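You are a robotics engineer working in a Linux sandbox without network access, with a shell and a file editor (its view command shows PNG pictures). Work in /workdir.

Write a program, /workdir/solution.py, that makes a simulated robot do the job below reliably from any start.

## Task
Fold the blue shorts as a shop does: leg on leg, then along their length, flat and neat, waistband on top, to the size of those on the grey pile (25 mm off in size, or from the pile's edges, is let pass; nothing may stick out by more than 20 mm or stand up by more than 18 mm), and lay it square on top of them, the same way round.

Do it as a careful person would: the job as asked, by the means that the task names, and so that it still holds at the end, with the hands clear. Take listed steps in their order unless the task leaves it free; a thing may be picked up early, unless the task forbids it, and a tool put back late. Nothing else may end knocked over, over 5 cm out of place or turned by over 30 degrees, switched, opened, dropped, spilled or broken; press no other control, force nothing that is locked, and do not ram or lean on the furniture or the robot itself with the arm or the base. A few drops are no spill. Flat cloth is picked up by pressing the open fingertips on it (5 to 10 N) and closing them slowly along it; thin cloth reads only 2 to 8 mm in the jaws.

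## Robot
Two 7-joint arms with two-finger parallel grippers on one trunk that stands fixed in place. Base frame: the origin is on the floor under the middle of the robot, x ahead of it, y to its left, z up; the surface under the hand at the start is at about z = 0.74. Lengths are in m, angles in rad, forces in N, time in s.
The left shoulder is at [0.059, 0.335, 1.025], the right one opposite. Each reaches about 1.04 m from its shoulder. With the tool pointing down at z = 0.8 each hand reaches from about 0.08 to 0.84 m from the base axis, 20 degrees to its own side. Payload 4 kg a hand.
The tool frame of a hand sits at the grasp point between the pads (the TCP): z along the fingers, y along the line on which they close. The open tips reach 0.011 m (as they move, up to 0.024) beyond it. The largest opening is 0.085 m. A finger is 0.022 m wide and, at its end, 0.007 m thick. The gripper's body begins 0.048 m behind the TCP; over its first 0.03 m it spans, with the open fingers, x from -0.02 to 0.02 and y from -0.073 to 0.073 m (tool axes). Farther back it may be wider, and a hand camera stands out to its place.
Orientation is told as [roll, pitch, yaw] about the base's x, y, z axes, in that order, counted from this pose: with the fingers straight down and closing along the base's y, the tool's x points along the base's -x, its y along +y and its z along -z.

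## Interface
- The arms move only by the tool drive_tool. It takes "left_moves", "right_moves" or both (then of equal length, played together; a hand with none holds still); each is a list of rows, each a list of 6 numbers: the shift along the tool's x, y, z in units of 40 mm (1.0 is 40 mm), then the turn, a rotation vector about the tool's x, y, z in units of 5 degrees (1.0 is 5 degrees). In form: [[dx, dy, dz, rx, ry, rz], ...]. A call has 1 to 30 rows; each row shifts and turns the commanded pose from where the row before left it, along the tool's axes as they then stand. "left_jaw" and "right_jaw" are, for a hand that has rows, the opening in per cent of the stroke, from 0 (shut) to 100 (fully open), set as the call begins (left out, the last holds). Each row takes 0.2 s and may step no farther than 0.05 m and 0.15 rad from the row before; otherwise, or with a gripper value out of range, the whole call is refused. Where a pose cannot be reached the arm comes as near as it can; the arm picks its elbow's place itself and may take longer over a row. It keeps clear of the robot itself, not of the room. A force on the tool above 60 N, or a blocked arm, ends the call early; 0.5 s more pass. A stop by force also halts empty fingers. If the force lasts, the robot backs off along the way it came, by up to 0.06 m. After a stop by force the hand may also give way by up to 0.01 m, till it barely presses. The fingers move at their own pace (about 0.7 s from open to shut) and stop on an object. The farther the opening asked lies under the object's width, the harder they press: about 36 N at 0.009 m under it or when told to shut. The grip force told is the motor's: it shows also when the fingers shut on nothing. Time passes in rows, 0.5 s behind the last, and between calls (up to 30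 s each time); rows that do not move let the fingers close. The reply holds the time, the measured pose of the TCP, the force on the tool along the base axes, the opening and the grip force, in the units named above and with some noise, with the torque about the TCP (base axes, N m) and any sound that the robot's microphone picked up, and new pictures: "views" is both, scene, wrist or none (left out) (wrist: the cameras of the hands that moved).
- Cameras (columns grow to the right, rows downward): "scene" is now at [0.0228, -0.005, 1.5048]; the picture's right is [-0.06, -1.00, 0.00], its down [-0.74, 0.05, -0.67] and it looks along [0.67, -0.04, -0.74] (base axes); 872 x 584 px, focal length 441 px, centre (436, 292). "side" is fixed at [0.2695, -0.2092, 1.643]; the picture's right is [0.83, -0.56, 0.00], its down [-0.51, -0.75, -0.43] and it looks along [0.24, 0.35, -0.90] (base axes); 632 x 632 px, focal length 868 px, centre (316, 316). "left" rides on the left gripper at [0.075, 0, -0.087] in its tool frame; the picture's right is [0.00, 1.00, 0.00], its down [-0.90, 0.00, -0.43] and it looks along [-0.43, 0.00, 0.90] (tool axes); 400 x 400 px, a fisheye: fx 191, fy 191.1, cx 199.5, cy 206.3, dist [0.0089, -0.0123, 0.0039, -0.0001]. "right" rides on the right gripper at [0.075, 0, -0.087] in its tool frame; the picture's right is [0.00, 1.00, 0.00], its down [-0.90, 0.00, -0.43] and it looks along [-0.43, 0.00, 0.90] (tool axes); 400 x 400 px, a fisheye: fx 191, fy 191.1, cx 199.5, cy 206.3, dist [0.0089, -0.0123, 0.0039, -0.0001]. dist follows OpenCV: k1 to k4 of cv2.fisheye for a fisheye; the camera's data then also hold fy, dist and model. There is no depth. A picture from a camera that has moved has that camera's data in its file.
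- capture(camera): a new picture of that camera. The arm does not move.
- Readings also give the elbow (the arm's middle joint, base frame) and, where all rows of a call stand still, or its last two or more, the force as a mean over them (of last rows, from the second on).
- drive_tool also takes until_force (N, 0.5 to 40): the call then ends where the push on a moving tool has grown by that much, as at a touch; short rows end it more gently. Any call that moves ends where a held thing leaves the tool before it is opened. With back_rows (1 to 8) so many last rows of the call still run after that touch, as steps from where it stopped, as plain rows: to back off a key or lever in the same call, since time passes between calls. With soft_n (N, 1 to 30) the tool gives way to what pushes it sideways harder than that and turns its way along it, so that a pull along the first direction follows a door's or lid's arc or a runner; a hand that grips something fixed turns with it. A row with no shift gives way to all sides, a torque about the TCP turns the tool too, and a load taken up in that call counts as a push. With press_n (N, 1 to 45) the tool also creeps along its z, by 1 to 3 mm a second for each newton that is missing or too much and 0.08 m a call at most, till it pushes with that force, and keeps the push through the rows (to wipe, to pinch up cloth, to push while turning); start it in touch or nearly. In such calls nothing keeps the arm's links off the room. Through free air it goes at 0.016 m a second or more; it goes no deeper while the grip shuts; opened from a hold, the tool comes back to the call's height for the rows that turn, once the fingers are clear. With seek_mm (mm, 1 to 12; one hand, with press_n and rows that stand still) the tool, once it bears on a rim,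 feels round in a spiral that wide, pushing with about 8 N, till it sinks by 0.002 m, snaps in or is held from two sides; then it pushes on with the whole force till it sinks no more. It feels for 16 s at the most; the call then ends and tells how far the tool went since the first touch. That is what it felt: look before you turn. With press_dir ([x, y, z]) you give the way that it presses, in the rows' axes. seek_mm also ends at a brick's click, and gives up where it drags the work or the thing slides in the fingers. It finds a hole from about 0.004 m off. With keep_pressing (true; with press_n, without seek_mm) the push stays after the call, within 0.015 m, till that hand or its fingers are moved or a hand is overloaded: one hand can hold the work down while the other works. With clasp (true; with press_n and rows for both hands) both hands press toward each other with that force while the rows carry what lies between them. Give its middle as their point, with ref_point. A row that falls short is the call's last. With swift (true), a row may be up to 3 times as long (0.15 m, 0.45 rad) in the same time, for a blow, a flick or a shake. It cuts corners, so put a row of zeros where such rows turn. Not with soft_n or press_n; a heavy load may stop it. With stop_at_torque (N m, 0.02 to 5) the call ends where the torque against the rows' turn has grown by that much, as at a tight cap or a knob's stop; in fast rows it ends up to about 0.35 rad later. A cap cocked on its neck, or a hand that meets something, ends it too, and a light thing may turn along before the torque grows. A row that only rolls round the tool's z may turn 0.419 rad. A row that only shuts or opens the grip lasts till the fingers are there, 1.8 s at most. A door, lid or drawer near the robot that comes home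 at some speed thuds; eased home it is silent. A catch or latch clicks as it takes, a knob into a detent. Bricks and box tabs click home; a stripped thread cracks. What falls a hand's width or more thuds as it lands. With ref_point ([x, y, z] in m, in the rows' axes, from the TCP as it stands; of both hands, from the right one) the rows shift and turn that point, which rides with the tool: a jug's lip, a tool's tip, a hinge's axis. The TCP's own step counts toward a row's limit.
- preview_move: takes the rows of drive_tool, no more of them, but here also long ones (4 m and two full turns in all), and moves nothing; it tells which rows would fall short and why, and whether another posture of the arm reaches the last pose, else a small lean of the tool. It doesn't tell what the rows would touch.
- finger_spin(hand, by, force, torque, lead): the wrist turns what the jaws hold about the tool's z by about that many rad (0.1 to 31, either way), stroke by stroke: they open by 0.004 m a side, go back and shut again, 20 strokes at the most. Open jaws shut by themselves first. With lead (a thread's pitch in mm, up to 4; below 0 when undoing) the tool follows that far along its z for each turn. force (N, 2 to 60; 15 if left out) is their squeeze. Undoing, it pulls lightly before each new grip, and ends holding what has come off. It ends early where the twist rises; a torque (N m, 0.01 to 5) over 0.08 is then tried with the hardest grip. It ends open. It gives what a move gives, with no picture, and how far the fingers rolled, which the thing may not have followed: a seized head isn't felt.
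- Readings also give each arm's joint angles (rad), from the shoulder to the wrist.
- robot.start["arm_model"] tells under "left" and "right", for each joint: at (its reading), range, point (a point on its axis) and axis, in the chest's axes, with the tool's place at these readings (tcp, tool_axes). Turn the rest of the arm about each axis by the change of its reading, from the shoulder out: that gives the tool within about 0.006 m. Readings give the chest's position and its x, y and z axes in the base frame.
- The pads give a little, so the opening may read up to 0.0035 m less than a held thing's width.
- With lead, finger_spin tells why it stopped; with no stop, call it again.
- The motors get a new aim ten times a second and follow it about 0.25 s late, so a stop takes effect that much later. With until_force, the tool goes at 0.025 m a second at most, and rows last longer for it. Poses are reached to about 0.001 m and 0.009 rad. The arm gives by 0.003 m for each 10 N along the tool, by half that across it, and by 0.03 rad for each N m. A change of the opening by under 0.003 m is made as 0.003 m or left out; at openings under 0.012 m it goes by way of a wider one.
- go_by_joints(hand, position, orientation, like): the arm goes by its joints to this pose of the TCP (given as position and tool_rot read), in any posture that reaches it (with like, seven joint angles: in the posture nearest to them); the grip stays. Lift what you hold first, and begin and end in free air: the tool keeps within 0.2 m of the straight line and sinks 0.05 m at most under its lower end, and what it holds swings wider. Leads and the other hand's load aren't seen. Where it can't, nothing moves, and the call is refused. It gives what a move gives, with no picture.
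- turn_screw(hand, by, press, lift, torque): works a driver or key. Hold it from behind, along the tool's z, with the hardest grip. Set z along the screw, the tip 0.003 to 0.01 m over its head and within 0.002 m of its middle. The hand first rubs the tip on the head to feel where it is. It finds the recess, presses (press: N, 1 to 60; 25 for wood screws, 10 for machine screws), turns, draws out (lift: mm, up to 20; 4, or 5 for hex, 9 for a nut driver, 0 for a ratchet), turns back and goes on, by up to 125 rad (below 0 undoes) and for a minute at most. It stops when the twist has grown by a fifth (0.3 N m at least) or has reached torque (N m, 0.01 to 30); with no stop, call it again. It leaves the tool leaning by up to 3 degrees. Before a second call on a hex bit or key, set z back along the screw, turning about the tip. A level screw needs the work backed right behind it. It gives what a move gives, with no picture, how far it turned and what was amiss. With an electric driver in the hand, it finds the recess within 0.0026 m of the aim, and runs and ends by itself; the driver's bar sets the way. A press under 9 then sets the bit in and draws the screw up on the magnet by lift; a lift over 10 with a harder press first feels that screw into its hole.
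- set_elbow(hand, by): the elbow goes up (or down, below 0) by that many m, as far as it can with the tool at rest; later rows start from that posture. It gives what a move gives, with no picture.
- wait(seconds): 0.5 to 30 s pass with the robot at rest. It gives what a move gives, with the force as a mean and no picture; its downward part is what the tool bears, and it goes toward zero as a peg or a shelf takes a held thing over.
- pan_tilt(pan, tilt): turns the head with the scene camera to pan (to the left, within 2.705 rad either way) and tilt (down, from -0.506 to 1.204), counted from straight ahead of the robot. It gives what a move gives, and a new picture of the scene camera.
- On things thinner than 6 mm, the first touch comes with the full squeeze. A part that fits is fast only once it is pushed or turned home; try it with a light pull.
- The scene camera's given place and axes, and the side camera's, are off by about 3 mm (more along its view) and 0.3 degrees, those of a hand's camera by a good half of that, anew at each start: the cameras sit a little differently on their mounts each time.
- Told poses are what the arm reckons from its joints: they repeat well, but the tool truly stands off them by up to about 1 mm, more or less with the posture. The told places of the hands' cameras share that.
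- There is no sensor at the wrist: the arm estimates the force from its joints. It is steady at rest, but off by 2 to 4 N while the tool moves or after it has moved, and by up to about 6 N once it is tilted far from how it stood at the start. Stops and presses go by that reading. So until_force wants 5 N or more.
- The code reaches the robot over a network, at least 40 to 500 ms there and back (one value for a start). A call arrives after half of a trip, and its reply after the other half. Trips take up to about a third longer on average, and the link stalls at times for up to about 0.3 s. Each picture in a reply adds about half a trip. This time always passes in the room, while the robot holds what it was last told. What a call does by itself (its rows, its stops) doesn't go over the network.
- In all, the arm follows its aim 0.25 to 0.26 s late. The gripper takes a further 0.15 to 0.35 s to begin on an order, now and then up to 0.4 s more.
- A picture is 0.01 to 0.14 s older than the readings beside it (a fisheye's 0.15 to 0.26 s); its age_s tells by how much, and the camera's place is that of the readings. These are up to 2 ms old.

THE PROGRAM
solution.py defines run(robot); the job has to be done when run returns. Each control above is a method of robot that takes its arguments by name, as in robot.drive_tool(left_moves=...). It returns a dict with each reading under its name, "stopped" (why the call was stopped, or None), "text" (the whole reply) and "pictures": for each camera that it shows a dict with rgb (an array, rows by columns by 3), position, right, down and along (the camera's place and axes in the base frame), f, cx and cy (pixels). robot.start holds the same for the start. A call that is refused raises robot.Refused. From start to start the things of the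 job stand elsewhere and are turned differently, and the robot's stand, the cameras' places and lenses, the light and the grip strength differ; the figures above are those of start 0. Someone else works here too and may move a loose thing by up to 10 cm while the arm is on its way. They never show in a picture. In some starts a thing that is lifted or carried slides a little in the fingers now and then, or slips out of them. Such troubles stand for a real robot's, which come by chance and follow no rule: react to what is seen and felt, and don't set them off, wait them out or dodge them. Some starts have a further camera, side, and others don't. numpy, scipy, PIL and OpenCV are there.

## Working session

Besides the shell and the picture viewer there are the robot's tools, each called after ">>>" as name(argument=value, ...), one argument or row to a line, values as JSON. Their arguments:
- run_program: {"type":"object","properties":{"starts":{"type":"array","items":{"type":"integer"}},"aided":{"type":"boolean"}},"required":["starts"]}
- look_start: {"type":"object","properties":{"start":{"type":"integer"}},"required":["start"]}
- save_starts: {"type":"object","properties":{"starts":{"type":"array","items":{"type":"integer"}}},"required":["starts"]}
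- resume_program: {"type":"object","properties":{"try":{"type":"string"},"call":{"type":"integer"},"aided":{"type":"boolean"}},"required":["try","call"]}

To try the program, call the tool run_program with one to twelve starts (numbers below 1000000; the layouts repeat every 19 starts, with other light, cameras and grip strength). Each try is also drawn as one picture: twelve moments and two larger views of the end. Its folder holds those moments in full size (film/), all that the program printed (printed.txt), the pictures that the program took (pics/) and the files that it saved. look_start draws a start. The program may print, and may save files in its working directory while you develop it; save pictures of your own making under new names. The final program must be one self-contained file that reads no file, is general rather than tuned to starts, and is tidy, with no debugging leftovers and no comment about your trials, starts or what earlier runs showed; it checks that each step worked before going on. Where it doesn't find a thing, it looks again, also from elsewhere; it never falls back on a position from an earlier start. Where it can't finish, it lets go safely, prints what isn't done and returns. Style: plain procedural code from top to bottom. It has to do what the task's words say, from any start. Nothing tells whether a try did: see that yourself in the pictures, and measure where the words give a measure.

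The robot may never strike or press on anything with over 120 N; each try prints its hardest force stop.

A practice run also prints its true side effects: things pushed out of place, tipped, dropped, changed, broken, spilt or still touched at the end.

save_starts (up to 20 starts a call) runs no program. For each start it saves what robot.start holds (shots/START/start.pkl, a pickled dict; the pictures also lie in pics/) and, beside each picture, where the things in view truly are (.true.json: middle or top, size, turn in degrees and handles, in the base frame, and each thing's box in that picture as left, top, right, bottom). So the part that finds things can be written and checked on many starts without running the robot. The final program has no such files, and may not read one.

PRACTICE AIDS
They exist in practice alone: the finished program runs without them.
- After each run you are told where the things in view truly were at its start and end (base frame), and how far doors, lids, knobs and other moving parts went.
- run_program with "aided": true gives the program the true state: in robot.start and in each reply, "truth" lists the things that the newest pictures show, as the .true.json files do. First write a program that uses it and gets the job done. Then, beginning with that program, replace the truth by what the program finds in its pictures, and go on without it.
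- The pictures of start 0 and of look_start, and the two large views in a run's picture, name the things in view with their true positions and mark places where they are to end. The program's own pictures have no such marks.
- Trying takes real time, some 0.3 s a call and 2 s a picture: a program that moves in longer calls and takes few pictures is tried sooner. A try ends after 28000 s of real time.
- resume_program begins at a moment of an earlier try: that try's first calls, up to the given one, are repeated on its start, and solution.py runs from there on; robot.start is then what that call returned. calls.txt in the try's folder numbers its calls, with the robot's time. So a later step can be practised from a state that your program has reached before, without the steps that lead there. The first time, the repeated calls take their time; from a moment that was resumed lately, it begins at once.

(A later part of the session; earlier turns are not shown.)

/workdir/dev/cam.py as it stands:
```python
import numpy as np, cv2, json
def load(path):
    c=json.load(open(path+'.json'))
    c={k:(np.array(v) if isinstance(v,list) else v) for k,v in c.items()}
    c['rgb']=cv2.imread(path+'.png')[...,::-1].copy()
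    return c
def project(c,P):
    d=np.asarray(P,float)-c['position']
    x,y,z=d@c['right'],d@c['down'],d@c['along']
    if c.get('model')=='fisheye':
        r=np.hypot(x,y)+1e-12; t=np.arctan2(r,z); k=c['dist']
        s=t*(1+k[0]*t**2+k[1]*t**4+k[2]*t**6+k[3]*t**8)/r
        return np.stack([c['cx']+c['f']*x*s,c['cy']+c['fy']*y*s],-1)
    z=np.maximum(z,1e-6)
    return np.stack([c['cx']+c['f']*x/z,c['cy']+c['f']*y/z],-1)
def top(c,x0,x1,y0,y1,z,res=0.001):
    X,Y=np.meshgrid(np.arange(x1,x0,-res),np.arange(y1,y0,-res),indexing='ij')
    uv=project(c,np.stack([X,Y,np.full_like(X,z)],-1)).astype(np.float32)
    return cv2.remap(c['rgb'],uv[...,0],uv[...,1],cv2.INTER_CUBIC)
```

```bash
cd /workdir; ls runs/018_start4 runs/018_start4/film; cat runs/018_start4/printed.txt | head -30; tail -12 runs/018_start4/log.txt | cut -c1-400; cat shots/0/*.true.json 2>/dev/null | head -80; ls shots | head -30
```

```text
runs/018_start4:
calls.txt
film
film.png
log.txt
pics
printed.txt
solution.py

runs/018_start4/film:
00_0s.png
01_18s.png
02_40s.png
03_64s.png
04_82s.png
05_100s.png
06_133s.png
07_170s.png
08_195s.png
09_230s.png
10_277s.png
11_317s.png
[126|301.7|2515]   drive 14 views=scene  ('l', [0.603, -0.361, 1.07, 0.487, -0.702, -1.811], [2.4, -2.8, -1.3], 0.0071, [0.6, -1.1, 0.5]) ('r', [0.605, -0.601, 1.069, 0.104, 0.147, 1.546], [1.8, -0.1, 0.2], 0.0048, [-0.8, -1.3, 1.7])
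[127|306.0|2567]   drive 14   ('l', [0.315, -0.352, 0.812, 0.243, -0.616, -1.697], [2.6, -2.6, 3.4], 0.0071, [0.8, -0.7, -0.7]) ('r', [0.294, -0.591, 0.81, 0.798, 0.141, 1.602], [0.0, -2.9, 1.3], 0.0048, [-2.3, -1.4, 1.8])
[128|307.5|2579]   drive 1 left_ja=35 right_j=35  ('l', [0.315, -0.352, 0.812, 0.243, -0.616, -1.697], [0.0, -1.2, 3.2], 0.0303, [0.8, -0.7, -0.7]) ('r', [0.294, -0.591, 0.81, 0.798, 0.141, 1.602], [-0.5, -3.1, 1.4], 0.0296, [-2.3, -1.4, 1.8])
[129|310.2|2598]   drive 6   ('l', [0.261, -0.327, 0.894, 0.051, -0.674, -1.697], [0.4, -3.0, 2.2], 0.0303, [0.7, -0.9, -0.5]) ('r', [0.217, -0.594, 0.889, 0.699, 0.11, 1.602], [-1.2, -1.8, 1.2], 0.0296, [-2.6, -1.7, 2.0])
[130|313.8|2601]   drive 11 swift=True  ('l', [0.38, 0.57, 1.08, 0.0, 0.0, 0.0], [2.3, -0.5, 1.3], 0.0303, [-1.5, -1.7, -0.2]) ('r', [0.38, -0.57, 1.08, 0.0, 0.0, 0.0], [-0.4, -1.4, 0.8], 0.0296, [-1.3, -1.0, 0.4])
[131|313.8|2603] PIC
[131|313.8|2603]    TRUTH 0.817 0.32 [[0.418, -0.628, 0.792], [0.441, -0.609, 0.78], [0.533, -0.474, 0.8], [0.561, -0.483, 0.774]] [0.533, -0.317, 0.788] [[0.532, -0.309, 0.788], [0.28, -0.331, 0.778], [0.306, -0.626, 0.784], [0.556, -0.493, 0.77]]
[132|315.5|2605] PIC
[132|315.5|2605]    TRUTH 0.817 0.32 [[0.418, -0.628, 0.792], [0.441, -0.609, 0.78], [0.533, -0.474, 0.8], [0.561, -0.483, 0.774]] [0.533, -0.317, 0.788] [[0.532, -0.309, 0.788], [0.28, -0.331, 0.778], [0.306, -0.626, 0.784], [0.556, -0.493, 0.77]]
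[132|315.5|2605]   drive 3 views=wrist swift=True  ('r', [0.348, -0.452, 1.07, -0.0, 0.0, -0.384], [0.0, -0.6, 0.0], 0.0296, [-1.1, -0.7, -0.0])
[132|315.5|2605] RESULT [-0.006, 0.006] 0.105 0.727 0.074 [[-0.012, -0.002], [0.008, 0.02]]
[133|317.0|2606]   drive 2 swift=True  ('r', [0.38, -0.57, 1.08, 0.0, 0.0, 0.0], [1.2, -0.8, 1.0], 0.0296, [-1.3, -0.9, 0.4])
0
1
10
11
12
13
14
15
16
17
18
2
3
4
5
6
7
8
9
```

View /workdir/start0/pics/000_scene.png

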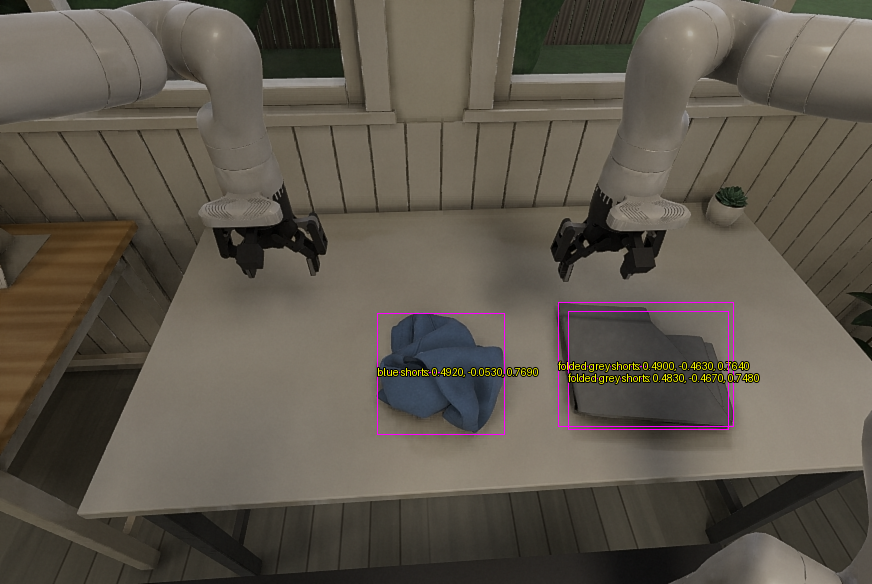

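```bash
cd /workdir; python3 dev/seq.py 018_start4 scene,left,right 70 133; ls shots/0; cat shots/0/pics/*scene.true.json | head -c 2500
```

```text
pics
start.pkl
{"time_s": 0.0, "things": [{"name": "blue shorts", "centre": [0.492, -0.053, 0.769], "corners": [[0.444, 0.074, 0.741], [0.361, -0.104, 0.741], [0.516, -0.177, 0.752], [0.615, 0.041, 0.742]], "top_z": 0.829, "own_corners": [[0.429, 0.019, 0.748], [0.402, -0.095, 0.741], [0.562, -0.084, 0.742], [0.478, 0.045, 0.745]], "lies_open": 0.2, "neck": [0.581, 0.02, 0.742], "box": [377, 313, 504, 434]}, {"name": "folded grey shorts", "centre": [0.49, -0.463, 0.764], "size": [0.317, 0.278, 0.016], "yaw": -97.0, "tilt": 0, "foot_top_z": [0.756, 0.772], "box": [558, 302, 733, 426]}, {"name": "folded grey shorts", "centre": [0.483, -0.467, 0.748], "size": [0.317, 0.278, 0.016], "yaw": -100.0, "tilt": 0, "foot_top_z": [0.737, 0.758], "box": [568, 311, 728, 429]}]}
```

View /workdir/dev/v.png

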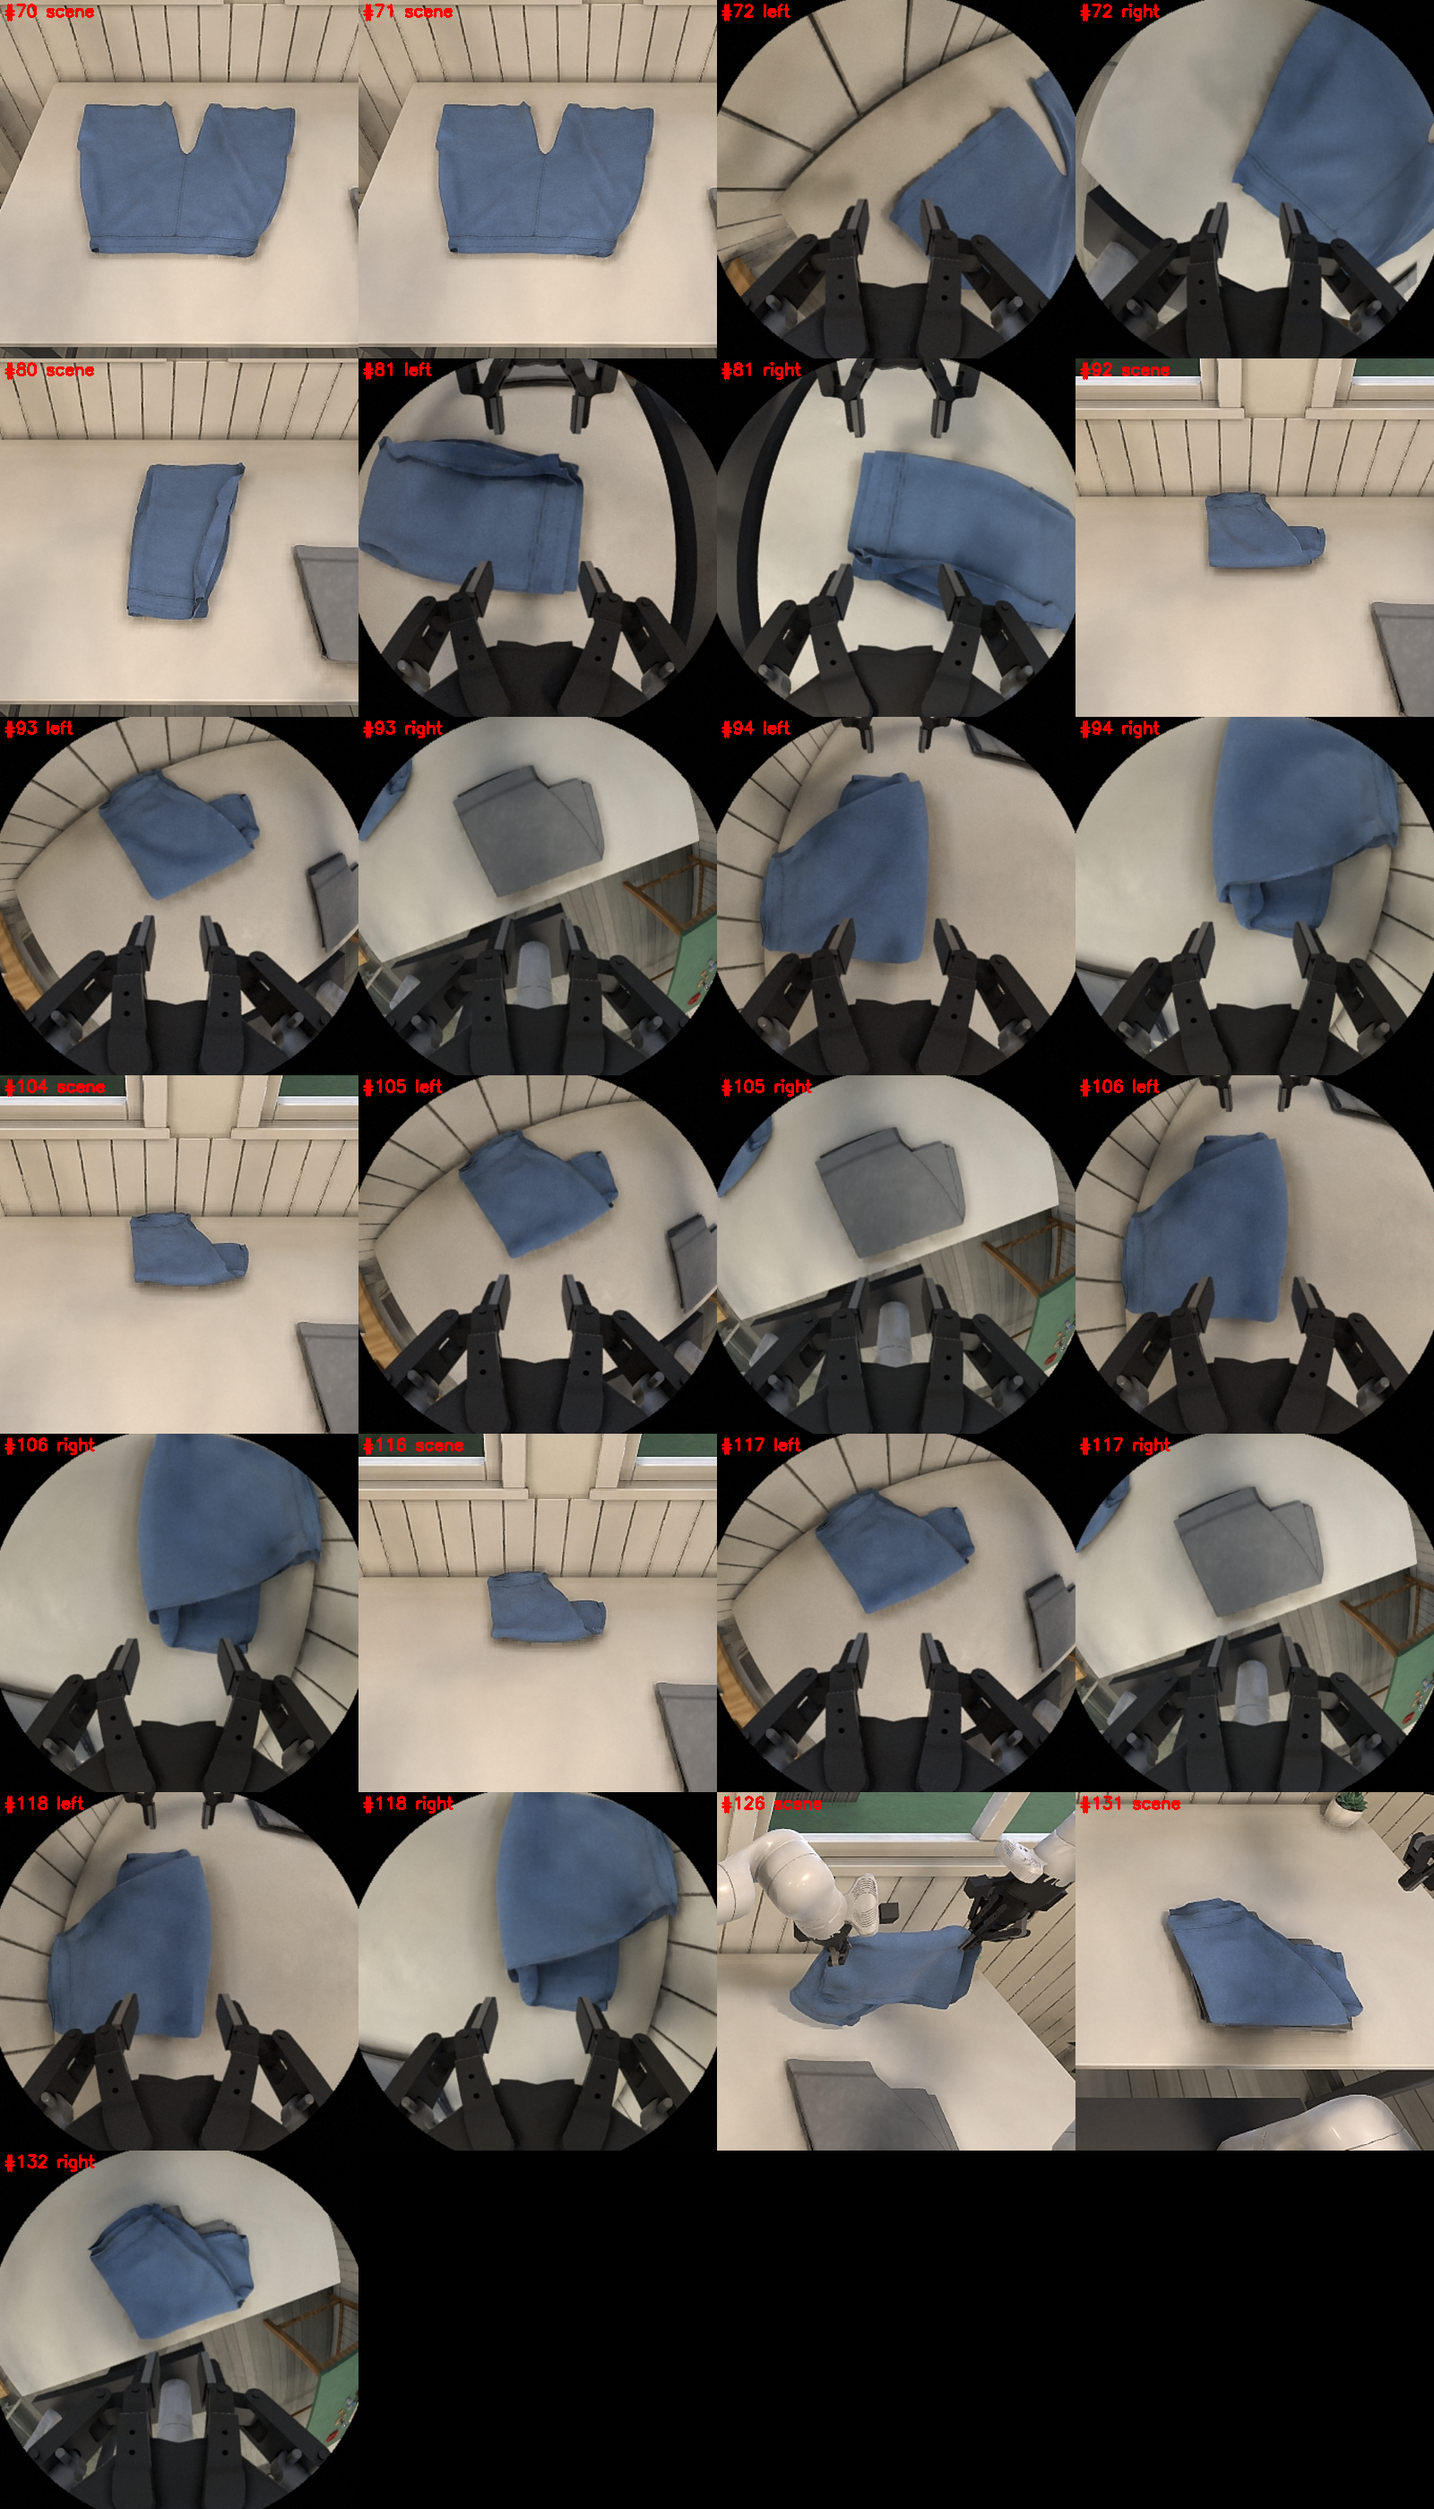

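```bash
cd /workdir; for s in 4 6 9 8 16; do echo == $s; grep -B3 -E "HALF|FOLDED|RESULT|STATE 0 [1-4]" runs/018_start$s/log.txt | grep -E "TRUTH|HALF|FOLDED|RESULT|STATE" | cut -c1-200; done; ls runs; python3 -c "
import cv2; print(cv2.imread('/workdir/runs/018_start9/film.png').shape)"
```

```text
== 4
[58|149.8|1462]    TRUTH 0.763 0.92 [[0.859, 0.338, 0.741], [0.844, -0.229, 0.75], [0.398, -0.075, 0.754], [0.401, 0.261, 0.756]] [0.403, 0.092, 0.749] [[0.394, 0.268, 0.753], [0.384, -0.08, 0.748], [
[58|149.8|1462] STATE 0 1 0.217 [0.399, 0.081, -0.049] 0.996
[70|180.1|1634]    TRUTH 0.77 0.92 [[0.844, 0.361, 0.742], [0.84, -0.223, 0.754], [0.385, -0.078, 0.758], [0.393, 0.259, 0.756]] [0.392, 0.087, 0.748] [[0.848, 0.37, 0.75], [0.393, 0.259, 0.756], [0.3
[70|180.1|1634] STATE 0 2 0.216 [0.397, 0.081, -0.037] 0.994
[80|203.4|1810]    TRUTH 0.787 0.46 [[0.827, -0.231, 0.76], [0.834, -0.223, 0.744], [0.373, -0.103, 0.754], [0.401, -0.098, 0.787]] [0.378, 0.047, 0.763] [[0.38, 0.059, 0.75], [0.373, -0.103, 0.754], 
[80|203.4|1810] HALF [0.396, 0.053, 0.028] 0.785 0.104 [[-0.017, -0.318], [0.45, -0.001]]
[93|233.0|2041]    TRUTH 0.792 0.32 [[0.804, -0.238, 0.76], [0.816, -0.217, 0.745], [0.947, -0.083, 0.769], [0.971, -0.092, 0.754]] [0.95, 0.073, 0.761] [[0.953, 0.08, 0.749], [0.68, 0.062, 0.741], [0
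[93|233.0|2041] FOLDED [0.83, -0.089, 0.057] 0.577 0.071 [0.305, 0.319]
[105|257.3|2169]    TRUTH 0.792 0.31 [[0.82, -0.232, 0.76], [0.831, -0.21, 0.745], [0.948, -0.081, 0.769], [0.972, -0.09, 0.754]] [0.947, 0.075, 0.76] [[0.949, 0.082, 0.748], [0.691, 0.066, 0.749], [0
[105|257.3|2169] FOLDED [0.832, -0.083, 0.04] 0.639 0.069 [0.293, 0.318]
[117|280.3|2326]    TRUTH 0.792 0.31 [[0.833, -0.231, 0.76], [0.845, -0.209, 0.745], [0.958, -0.077, 0.769], [0.982, -0.086, 0.752]] [0.952, 0.079, 0.76] [[0.954, 0.086, 0.747], [0.706, 0.067, 0.762],
[117|280.3|2327] FOLDED [0.844, -0.08, 0.019] 0.669 0.069 [0.287, 0.327]
[132|315.5|2605]    TRUTH 0.817 0.32 [[0.418, -0.628, 0.792], [0.441, -0.609, 0.78], [0.533, -0.474, 0.8], [0.561, -0.483, 0.774]] [0.533, -0.317, 0.788] [[0.532, -0.309, 0.788], [0.28, -0.331, 0.778]
[132|315.5|2605] RESULT [-0.006, 0.006] 0.105 0.727 0.074 [[-0.012, -0.002], [0.008, 0.02]]
== 6
[79|192.1|1894]    TRUTH 0.764 0.95 [[0.867, -0.237, 0.748], [0.861, 0.357, 0.752], [0.397, 0.245, 0.756], [0.409, -0.103, 0.752]] [0.396, 0.059, 0.742] [[0.858, 0.362, 0.763], [0.397, 0.245, 0.756], 
[79|192.1|1894] STATE 0 1 0.227 [0.4, 0.063, 0.015] 0.996
[89|213.4|2036]    TRUTH 0.779 0.45 [[0.859, -0.239, 0.745], [0.846, -0.207, 0.759], [0.42, -0.124, 0.768], [0.412, -0.096, 0.748]] [0.403, 0.045, 0.762] [[0.403, 0.052, 0.754], [0.42, -0.13, 0.761], 
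[89|213.4|2036] HALF [0.431, 0.046, 0.046] 0.814 0.107 [[-0.028, -0.298], [0.446, 0.001]]
[100|233.8|2172]    TRUTH 0.779 0.45 [[0.859, -0.238, 0.746], [0.844, -0.205, 0.759], [0.416, -0.128, 0.757], [0.414, -0.09, 0.749]] [0.415, 0.054, 0.754] [[0.416, 0.06, 0.748], [0.416, -0.128, 0.757]
[100|233.8|2172] HALF [0.425, 0.047, 0.047] 0.893 0.107 [[-0.017, -0.301], [0.45, 0.004]]
[113|265.7|2430]    TRUTH 0.787 0.31 [[0.839, -0.231, 0.746], [0.827, -0.2, 0.758], [0.989, -0.1, 0.774], [0.881, 0.018, 0.759]] [0.98, 0.085, 0.772] [[0.987, 0.085, 0.75], [0.711, 0.067, 0.745], [0.7
[113|265.7|2431] FOLDED [0.857, -0.073, 0.105] 0.652 0.072 [0.301, 0.289]
[128|299.9|2668]    TRUTH 0.814 0.32 [[0.569, -0.671, 0.774], [0.551, -0.658, 0.794], [0.671, -0.512, 0.76], [0.653, -0.481, 0.786]] [0.613, -0.339, 0.782] [[0.612, -0.336, 0.79], [0.345, -0.433, 0.77
[128|299.9|2669] RESULT [0.006, -0.0] -0.094 0.736 0.072 [[-0.005, 0.007], [0.024, -0.006]]
== 9
[57|145.3|1304]    TRUTH 0.779 0.88 [[0.784, 0.072, 0.744], [0.823, 0.585, 0.744], [0.41, 0.501, 0.753], [0.401, 0.162, 0.749]] [0.405, 0.318, 0.742] [[0.864, 0.599, 0.747], [0.412, 0.508, 0.758], [0.
[57|145.3|1304] STATE 0 1 0.208 [0.4, 0.333, -0.035] 0.995
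[68|170.0|1507]    TRUTH 0.778 0.9 [[0.801, 0.077, 0.744], [0.8, 0.604, 0.745], [0.391, 0.498, 0.742], [0.396, 0.16, 0.756]] [0.389, 0.319, 0.742] [[0.835, 0.615, 0.757], [0.391, 0.503, 0.75], [0.404,
[68|170.0|1507] STATE 0 2 0.214 [0.382, 0.33, 0.021] 0.986
[79|195.6|1645]    TRUTH 0.782 0.89 [[0.812, 0.05, 0.745], [0.803, 0.605, 0.745], [0.39, 0.502, 0.743], [0.383, 0.17, 0.754]] [0.383, 0.328, 0.741] [[0.837, 0.609, 0.756], [0.388, 0.506, 0.751], [0.38
[79|195.6|1645] STATE 0 3 0.21 [0.376, 0.337, -0.011] 0.982
[91|225.7|1863]    TRUTH 0.784 0.92 [[0.827, 0.041, 0.776], [0.812, 0.598, 0.742], [0.393, 0.503, 0.743], [0.387, 0.169, 0.752]] [0.382, 0.327, 0.742] [[0.835, 0.615, 0.742], [0.391, 0.508, 0.751], [0
[91|225.7|1863] STATE 0 4 0.218 [0.376, 0.34, -0.027] 0.976
[101|250.4|2004]    TRUTH 0.784 0.46 [[0.791, 0.055, 0.753], [0.761, 0.066, 0.773], [0.356, 0.156, 0.78], [0.34, 0.147, 0.748]] [0.324, 0.306, 0.744] [[0.323, 0.31, 0.753], [0.337, 0.143, 0.755], [0.7
[101|250.4|2004] HALF [0.328, 0.291, 0.138] 0.863 0.106 [[-0.013, -0.29], [0.454, 0.015]]
[114|281.3|2236]    TRUTH 0.787 0.31 [[0.768, 0.066, 0.75], [0.745, 0.066, 0.772], [0.934, 0.224, 0.741], [0.903, 0.226, 0.771]] [0.884, 0.381, 0.764] [[0.889, 0.387, 0.761], [0.62, 0.316, 0.748], [0.
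[114|281.3|2236] FOLDED [0.787, 0.208, 0.155] 0.614 0.073 [0.314, 0.309]
[130|322.3|2537]    TRUTH 0.817 0.31 [[0.607, -0.324, 0.784], [0.584, -0.328, 0.807], [0.745, -0.15, 0.749], [0.71, -0.148, 0.802]] [0.689, 0.002, 0.798] [[0.694, 0.009, 0.793], [0.441, -0.071, 0.796]
[130|322.3|2537] RESULT [-0.005, 0.001] 0.048 0.669 0.073 [[-0.007, -0.0], [0.019, 0.009]]
== 8
[45|124.5|1212]    TRUTH 0.773 0.86 [[0.826, 0.305, 0.741], [0.767, -0.084, 0.741], [0.4, 0.01, 0.77], [0.428, 0.283, 0.762]] [0.488, 0.126, 0.746] [[0.393, 0.3, 0.756], [0.392, -0.049, 0.75], [0.783,
[45|124.5|1212] STATE 0 1 0.204 [0.37, 0.144, -0.161] 0.915
[56|153.8|1457]    TRUTH 0.772 0.9 [[0.854, 0.389, 0.755], [0.772, -0.192, 0.75], [0.402, 0.033, 0.77], [0.416, 0.292, 0.754]] [0.488, 0.141, 0.746] [[0.382, 0.308, 0.757], [0.396, -0.032, 0.758], [0.
[56|153.8|1457] STATE 0 2 0.212 [0.369, 0.15, -0.117] 0.901
[66|183.3|1607]    TRUTH 0.776 0.49 [[0.829, -0.264, 0.761], [0.765, -0.264, 0.749], [0.445, 0.022, 0.759], [0.431, -0.041, 0.75]] [0.546, 0.087, 0.763] [[0.439, 0.128, 0.755], [0.414, -0.046, 0.775],
[66|183.3|1607] HALF [0.429, 0.124, -0.251] 0.738 0.113 [[-0.004, -0.296], [0.488, 0.001]]
[77|206.5|1812]    TRUTH 0.775 0.48 [[0.83, -0.262, 0.762], [0.765, -0.264, 0.749], [0.459, 0.02, 0.758], [0.442, -0.042, 0.752]] [0.548, 0.087, 0.761] [[0.452, 0.125, 0.748], [0.417, -0.048, 0.773], 
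[77|206.5|1813] HALF [0.429, 0.08, -0.102] 0.708 0.111 [[-0.004, -0.308], [0.45, 0.036]]
[88|231.2|1959]    TRUTH 0.782 0.48 [[0.83, -0.262, 0.762], [0.765, -0.264, 0.749], [0.462, 0.021, 0.759], [0.447, -0.038, 0.757]] [0.553, 0.087, 0.761] [[0.459, 0.126, 0.75], [0.426, -0.045, 0.782], 
[88|231.2|1959] HALF [0.431, 0.08, -0.102] 0.684 0.11 [[0.001, -0.309], [0.448, 0.037]]
== 16
[69|162.2|1569]    TRUTH 0.766 0.93 [[0.838, 0.402, 0.754], [0.841, -0.161, 0.741], [0.397, -0.08, 0.75], [0.385, 0.256, 0.748]] [0.403, 0.086, 0.749] [[0.836, 0.407, 0.741], [0.377, 0.266, 0.742], [0
[69|162.2|1570] STATE 0 1 0.226 [0.386, 0.089, 0.028] 0.997
[79|184.4|1686]    TRUTH 0.767 0.49 [[0.88, -0.185, 0.751], [0.847, -0.178, 0.741], [0.395, -0.111, 0.75], [0.421, -0.105, 0.764]] [0.412, 0.063, 0.751] [[0.405, 0.064, 0.75], [0.395, -0.111, 0.75], [
[79|184.4|1686] HALF [0.395, 0.065, 0.053] 0.679 0.118 [[-0.004, -0.297], [0.48, 0.003]]
002_start0
003_start0
003_start15
003_start4
003_start7
004_start0
004_start1
004_start15
004_start16
004_start18
004_start3
004_start4
004_start5
004_start6
004_start7
004_start8
004_start9
005_start0
005_start1
005_start15
005_start16
005_start18
005_start3
005_start4
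005_start5
005_start6
005_start7
005_start8
005_start9
006_start6
007_start6
008_start0
008_start19
008_start38
008_start57
008_start76
008_start95
009_start0
009_start1
009_start15
009_start16
009_start18
009_start3
009_start4
009_start5
009_start6
009_start7
009_start8
009_start9
010_start0
010_start1
010_start10
010_start11
010_start12
010_start13
010_start14
010_start16
010_start17
010_start2
010_start3
010_start9
011_start0
011_start10
011_start11
011_start12
011_start13
011_start14
011_start17
011_start3
011_start4
011_start6
011_start7
011_start9
012_start0
012_start10
012_start11
012_start12
012_start13
012_start14
012_start17
012_start3
012_start4
012_start6
012_start7
012_start9
013_start0
013_start10
013_start11
013_start13
013_start16
013_start18
013_start3
013_start4
013_start6
013_start7
013_start8
013_start9
014_start0
015_start0
016_start0
017_start1
017_start10
017_start11
017_start12
017_start13
017_start14
017_start15
017_start16
017_start17
017_start3
017_start8
017_start9
018_start0
018_start10
018_start11
018_start13
018_start16
018_start18
018_start3
018_start4
018_start6
018_start7
018_start8
018_start9
(1000, 1280, 3)
```

View /workdir/runs/018_start9/film.png

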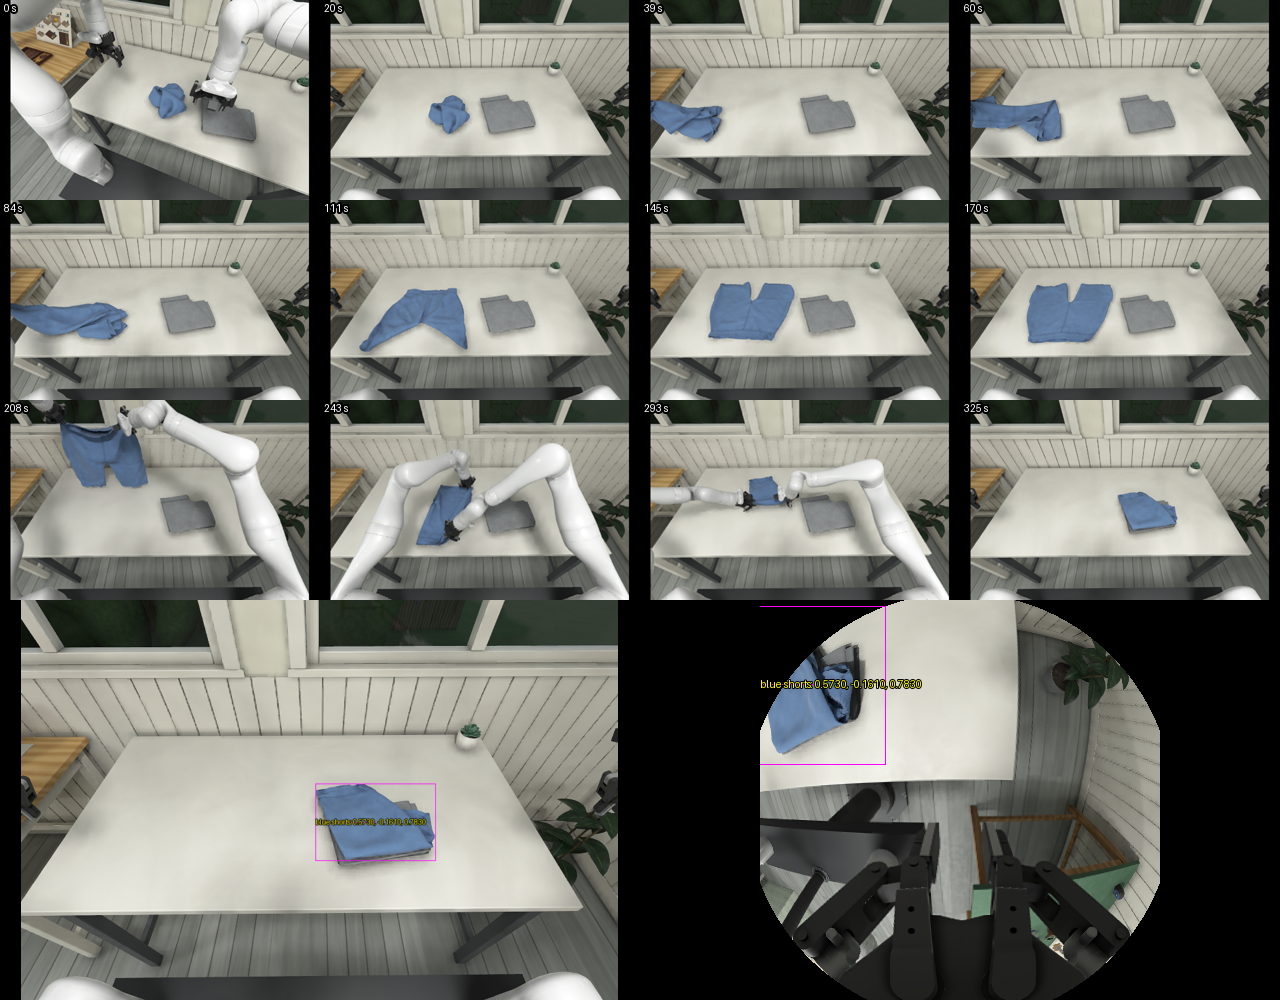

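```bash
cd /workdir; for p in "4 72 79" "6 81 88" "9 93 100" "16 71 78" "8 58 65"; do set -- $p; echo == $1; awk -F'[[|]' -v a=$2 -v b=$3 '$2>=a && $2<=b' runs/018_start$1/log.txt | grep -v -E "PIC|TRUTH" | sed -E 's/, \[[-0-9., ]*\]\)/)/g' | cut -c1-260; done; head -3 runs/016_start0/calls.txt; head -5 runs/016_start0/log.txt | cut -c1-200; wc -l runs/01[456]_start0/calls.txt
```

```text
== 4
[72|185.6|1640]   drive 11 views=wrist left_ja=47 right_j=47 swift=True  ('l', [0.854, 0.354, 0.855, 0.365, -0.312, -0.707], [2.0, -1.7, 0.3], 0.0401) ('r', [0.417, 0.246, 0.852, 0.0, 0.0, 0.75], [-0.5, -0.3, 0.5], 0.0401)
[72|185.6|1640] pinch ('left', [0.862, 0.363]) ('right', [0.409, 0.255])
[73|187.3|1646]   drive 3   ('l', [0.843, 0.354, 0.77, 0.304, -0.26, -0.707], [0.5, 0.4, 6.4], 0.0401) ('r', [0.405, 0.253, 0.767, 0.0, 0.0, 0.75], [-0.6, -1.0, 2.6], 0.0401)
[74|188.4|1657]   drive 2 press_n=7  ('l', [0.841, 0.357, 0.767, 0.301, -0.257, -0.702], [0.7, 0.3, 7.0], 0.0401) ('r', [0.406, 0.253, 0.766, 0.005, -0.002, 0.753], [-0.6, -1.4, 4.5], 0.0401)
[75|189.9|1668]   drive 1 press_n=7 left_ja=0 right_j=0  ('l', [0.841, 0.355, 0.768, 0.298, -0.257, -0.704], [-0.1, -2.5, 6.4], 0.0031) ('r', [0.408, 0.253, 0.767, 0.013, -0.0, 0.749], [1.9, -2.1, 6.0], 0.0031)
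[76|195.2|1721]   drive 22   ('l', [0.814, -0.213, 0.777, 0.704, -0.511, 0.633], [-0.7, -0.8, 1.1], 0.0031) ('r', [0.42, -0.079, 0.781, 0.021, 0.6, -0.82], [1.8, 1.2, 2.9], 0.0031)
[77|196.7|1761]   drive 1 left_ja=47 right_j=47  ('l', [0.814, -0.213, 0.777, 0.704, -0.511, 0.633], [1.5, -2.3, 4.4], 0.0411) ('r', [0.42, -0.079, 0.781, 0.021, 0.6, -0.82], [1.6, 2.0, 3.2], 0.0405)
[78|199.4|1799]   drive 5   ('l', [0.817, -0.235, 0.851, 0.776, -0.565, 0.633], [1.5, -0.7, 1.0], 0.0405) ('r', [0.382, -0.136, 0.864, 0.021, 0.6, -0.82], [1.5, 1.8, 0.9], 0.0401)
[79|203.4|1808]   drive 11 swift=True  ('l', [0.38, 0.57, 1.08, 0.0, 0.0, 0.0], [2.3, 0.1, 0.5], 0.0405) ('r', [0.38, -0.57, 1.08, 0.0, 0.0, 0.0], [0.7, -1.1, 0.6], 0.0401)
== 6
[81|196.8|1901]   drive 11 views=wrist left_ja=47 right_j=47 swift=True  ('l', [0.868, 0.356, 0.855, 0.412, -0.317, -0.656], [-1.4, -0.2, -1.6], 0.0405) ('r', [0.418, 0.233, 0.852, 0.0, 0.0, 0.8], [-0.1, -0.4, 2.2], 0.0405)
[81|196.8|1901] pinch ('left', [0.877, 0.364]) ('right', [0.41, 0.241])
[82|198.4|1905]   drive 3   ('l', [0.849, 0.35, 0.77, 0.349, -0.268, -0.656], [-1.2, 0.1, 1.6], 0.0408) ('r', [0.409, 0.238, 0.767, 0.0, 0.0, 0.8], [-0.7, -0.5, 8.6], 0.0408)
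[83|199.6|1914]   drive 2 press_n=7  ('l', [0.85, 0.353, 0.767, 0.348, -0.26, -0.655], [-2.1, 0.8, 5.3], 0.0408) ('r', [0.411, 0.235, 0.765, 0.005, -0.002, 0.796], [-0.9, -0.7, 7.7], 0.0408)
[84|201.1|1927]   drive 1 press_n=7 left_ja=0 right_j=0  ('l', [0.85, 0.35, 0.768, 0.349, -0.265, -0.656], [-2.9, -1.5, 6.0], 0.0032) ('r', [0.414, 0.233, 0.767, 0.015, -0.001, 0.795], [2.5, -0.3, 7.8], 0.0041)
[85|206.3|1986]   drive 22   ('l', [0.84, -0.209, 0.774, 0.812, -0.566, 0.685], [-3.4, 3.5, 1.9], 0.0027) ('r', [0.43, -0.107, 0.781, -0.009, 0.6, -0.766], [1.4, -1.3, 1.8], 0.0036)
[86|208.9|2015]   drive 1 left_ja=47 right_j=47  ('l', [0.84, -0.209, 0.774, 0.812, -0.566, 0.685], [-1.3, 0.0, 4.3], 0.0399) ('r', [0.43, -0.107, 0.781, -0.009, 0.6, -0.766], [0.7, -0.5, 0.7], 0.0408)
[87|210.2|2026]   drive 2   ('l', [0.813, -0.188, 0.834, 0.807, -0.555, 0.685], [-4.0, 0.8, -1.8], 0.0396) ('r', [0.431, -0.13, 0.864, -0.009, 0.6, -0.766], [0.3, -0.5, 0.0], 0.0408)
[88|213.4|2035]   drive 11 swift=True  ('l', [0.38, 0.57, 1.08, 0.0, 0.0, 0.0], [-0.4, 0.7, -1.7], 0.0396) ('r', [0.38, -0.57, 1.08, 0.0, 0.0, 0.0], [-1.8, 0.5, 1.9], 0.0408)
== 9
[93|231.7|1871]   drive 14 views=wrist left_ja=47 right_j=47 swift=True  ('l', [0.811, 0.607, 0.854, 0.597, -0.403, -0.594], [0.5, 0.2, 1.6], 0.0399) ('r', [0.399, 0.498, 0.854, 0.532, 0.597, 0.843], [-1.3, 3.6, -1.4], 0.0409)
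[93|231.7|1871] pinch ('left', [0.824, 0.613]) ('right', [0.396, 0.513])
[94|233.4|1875]   drive 3   ('l', [0.827, 0.604, 0.769, 0.599, -0.321, -0.492], [0.5, 0.4, 6.5], 0.0403) ('r', [0.402, 0.5, 0.769, 0.533, 0.597, 0.842], [-0.5, 3.0, -0.2], 0.0409)
[95|234.6|1884]   drive 2 press_n=7  ('l', [0.826, 0.607, 0.767, 0.594, -0.324, -0.487], [-0.3, 0.5, 7.7], 0.0403) ('r', [0.404, 0.504, 0.766, 0.535, 0.596, 0.842], [-1.7, 1.1, 1.1], 0.0409)
[96|237.5|1904]   drive 1 press_n=7 left_ja=0 right_j=0  ('l', [0.825, 0.606, 0.769, 0.595, -0.323, -0.488], [-0.8, -0.9, 8.1], 0.0036) ('r', [0.411, 0.51, 0.766, 0.543, 0.606, 0.841], [-1.4, 0.4, 7.2], 0.0033)
[97|243.2|1963]   drive 24   ('l', [0.798, 0.075, 0.784, 0.283, -0.1, 0.434], [-0.5, 0.8, 3.6], 0.0033) ('r', [0.412, 0.177, 0.781, 0.016, 0.6, -0.895], [-0.9, 2.4, 2.6], 0.0033)
[98|244.7|1980]   drive 1 left_ja=47 right_j=47  ('l', [0.798, 0.075, 0.784, 0.283, -0.1, 0.434], [-0.1, 1.3, 2.3], 0.0403) ('r', [0.412, 0.177, 0.781, 0.016, 0.6, -0.895], [-0.1, 3.1, 1.5], 0.0399)
[99|246.6|1995]   drive 5   ('l', [0.814, 0.04, 0.871, 0.395, -0.143, 0.434], [0.2, -0.3, 1.5], 0.0403) ('r', [0.375, 0.12, 0.864, 0.016, 0.6, -0.895], [-2.4, 2.1, -1.7], 0.0403)
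[100|250.4|2002]   drive 9 swift=True  ('l', [0.38, 0.57, 1.08, 0.0, 0.0, 0.0], [1.2, -0.3, 0.0], 0.0403) ('r', [0.38, -0.57, 1.08, 0.0, 0.0, 0.0], [0.6, 3.0, -0.8], 0.0403)
== 16
[71|167.2|1577]   drive 11 views=wrist left_ja=47 right_j=47 swift=True  ('l', [0.843, 0.395, 0.855, 0.352, -0.264, -0.643], [1.1, -1.2, -0.8], 0.0399) ('r', [0.392, 0.257, 0.852, 0.0, 0.0, 0.813], [1.2, -0.8, 0.3], 0.0405)
[71|167.2|1577] pinch ('left', [0.85, 0.405]) ('right', [0.384, 0.265])
[72|168.6|1582]   drive 3   ('l', [0.828, 0.394, 0.77, 0.288, -0.216, -0.643], [-1.5, -0.1, 3.4], 0.0399) ('r', [0.392, 0.259, 0.767, 0.0, 0.0, 0.813], [1.2, -0.5, 6.5], 0.0408)
[73|169.6|1587]   drive 2 press_n=7  ('l', [0.828, 0.398, 0.767, 0.29, -0.21, -0.642], [-2.3, -0.2, 4.4], 0.0399) ('r', [0.396, 0.257, 0.765, 0.003, -0.007, 0.805], [1.0, -0.2, 6.5], 0.0408)
[74|172.0|1605]   drive 1 press_n=7 left_ja=0 right_j=0  ('l', [0.828, 0.397, 0.768, 0.291, -0.212, -0.642], [-3.6, -2.4, 6.7], 0.0033) ('r', [0.399, 0.256, 0.767, 0.001, -0.006, 0.805], [4.0, 1.2, 6.3], 0.0039)
[75|176.9|1648]   drive 21   ('l', [0.838, -0.15, 0.778, 0.687, -0.429, 0.698], [-1.0, -1.7, 1.8], 0.0027) ('r', [0.419, -0.077, 0.781, -0.017, 0.6, -0.749], [1.1, 0.6, 2.3], 0.0039)
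[76|178.3|1664]   drive 1 left_ja=47 right_j=47  ('l', [0.838, -0.15, 0.778, 0.687, -0.429, 0.698], [-2.4, -4.4, 3.0], 0.0405) ('r', [0.419, -0.077, 0.781, -0.017, 0.6, -0.749], [1.1, 0.4, 2.5], 0.0399)
[77|180.5|1680]   drive 7   ('l', [0.844, -0.173, 0.854, 0.738, -0.461, 0.698], [-1.1, -3.9, -0.9], 0.0396) ('r', [0.385, -0.136, 0.864, -0.017, 0.6, -0.749], [-0.3, -0.4, 0.2], 0.0399)
[78|184.4|1684]   drive 11 swift=True  ('l', [0.38, 0.57, 1.08, 0.0, 0.0, 0.0], [0.6, -2.7, -1.0], 0.0396) ('r', [0.38, -0.57, 1.08, 0.0, 0.0, 0.0], [0.0, 0.2, -0.4], 0.0399)
== 8
[58|160.0|1467]   drive 11 views=wrist left_ja=47 right_j=47 swift=True  ('l', [0.844, 0.384, 0.855, 0.367, -0.369, -0.788], [0.9, 2.9, -1.4], 0.04) ('r', [0.4, 0.297, 0.853, 0.063, 0.05, 0.668], [1.0, 1.6, 0.9], 0.0405)
[58|160.0|1467] pinch ('left', [0.854, 0.391]) ('right', [0.39, 0.305])
[59|162.0|1473]   drive 3   ('l', [0.842, 0.394, 0.77, 0.367, -0.369, -0.788], [-0.2, 0.5, 4.6], 0.04) ('r', [0.393, 0.298, 0.768, 0.063, 0.05, 0.668], [-1.3, 2.3, 6.3], 0.0408)
[60|163.4|1481]   drive 2 press_n=7  ('l', [0.84, 0.396, 0.766, 0.364, -0.367, -0.784], [-1.1, 1.5, 5.8], 0.04) ('r', [0.389, 0.298, 0.764, 0.056, 0.038, 0.669], [-1.7, 0.9, 7.3], 0.0408)
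[61|169.3|1528]   drive 1 press_n=7 left_ja=0 right_j=0  ('l', [0.841, 0.394, 0.768, 0.365, -0.37, -0.785], [-3.9, 1.6, 5.7], 0.0035) ('r', [0.391, 0.297, 0.766, 0.063, 0.041, 0.668], [1.1, 0.1, 7.3], 0.0027)
[62|175.3|1573]   drive 24   ('l', [0.808, -0.208, 0.777, 0.68, -0.493, 0.551], [-0.6, 3.1, -0.3], 0.0032) ('r', [0.418, -0.025, 0.781, 0.07, 0.596, -0.902], [-1.6, 1.0, 1.8], 0.0025)
[63|177.0|1586]   drive 1 left_ja=47 right_j=47  ('l', [0.808, -0.208, 0.777, 0.68, -0.493, 0.551], [0.4, 2.7, 1.4], 0.0408) ('r', [0.418, -0.025, 0.781, 0.07, 0.596, -0.902], [-0.9, 0.8, 1.5], 0.0405)
[64|179.8|1602]   drive 7   ('l', [0.809, -0.232, 0.853, 0.728, -0.529, 0.551], [0.9, 1.3, -0.1], 0.0405) ('r', [0.376, -0.078, 0.864, 0.07, 0.596, -0.902], [-2.6, 1.5, 0.6], 0.0405)
[65|183.3|1605]   drive 11 swift=True  ('l', [0.38, 0.57, 1.08, 0.0, 0.0, 0.0], [-3.0, 1.4, -1.4], 0.0405) ('r', [0.38, -0.57, 1.08, 0.0, 0.0, 0.0], [-0.7, 0.6, -1.3], 0.0405)
1 7.7 s go_by_joints
2 15.0 s go_by_joints
3 16.5 s pan_tilt
[0|158.8|  10] PIC
[0|158.8|  10]    TRUTH 0.777 0.47 [[0.789, -0.185, 0.755], [0.809, -0.224, 0.742], [0.365, -0.056, 0.76], [0.38, -0.064, 0.758]] [0.391, 0.081, 0.746] [[0.369, 0.09, 0.758], [0.352, -0.071, 0.754], [
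[0|158.8|  10] HALF [0.368, 0.093, -0.013] 0.929
[1|161.8|  14] PIC
[1|161.8|  14]    TRUTH 0.777 0.47 [[0.789, -0.185, 0.755], [0.809, -0.224, 0.742], [0.365, -0.056, 0.76], [0.38, -0.064, 0.758]] [0.391, 0.081, 0.746] [[0.369, 0.09, 0.758], [0.352, -0.071, 0.754], [
  69 runs/014_start0/calls.txt
  90 runs/015_start0/calls.txt
 108 runs/016_start0/calls.txt
 267 total
```

```bash
cd /workdir; HALF=0.3 PX=400 python3 dev/stage.py 018 HALF scene 0 4,6,9,16 ; cp dev/v.png dev/v2.png; HALF=0.3 PX=400 python3 dev/stage.py 018 HALF left 1 4,6,9,16; cp dev/v.png dev/v3.png; RAW=1 PX=400 python3 dev/stage.py 018 HALF right 1 4,6,9,16;  python3 -c "
import cv2,numpy as np
ims=[cv2.imread('/workdir/dev/'+f) for f in ('v2.png','v.png')]
print([i.shape for i in ims])
cv2.imwrite('/workdir/dev/v.png',np.vstack(ims))"
```

```text
[(800, 1600, 3), (800, 1600, 3)]
```

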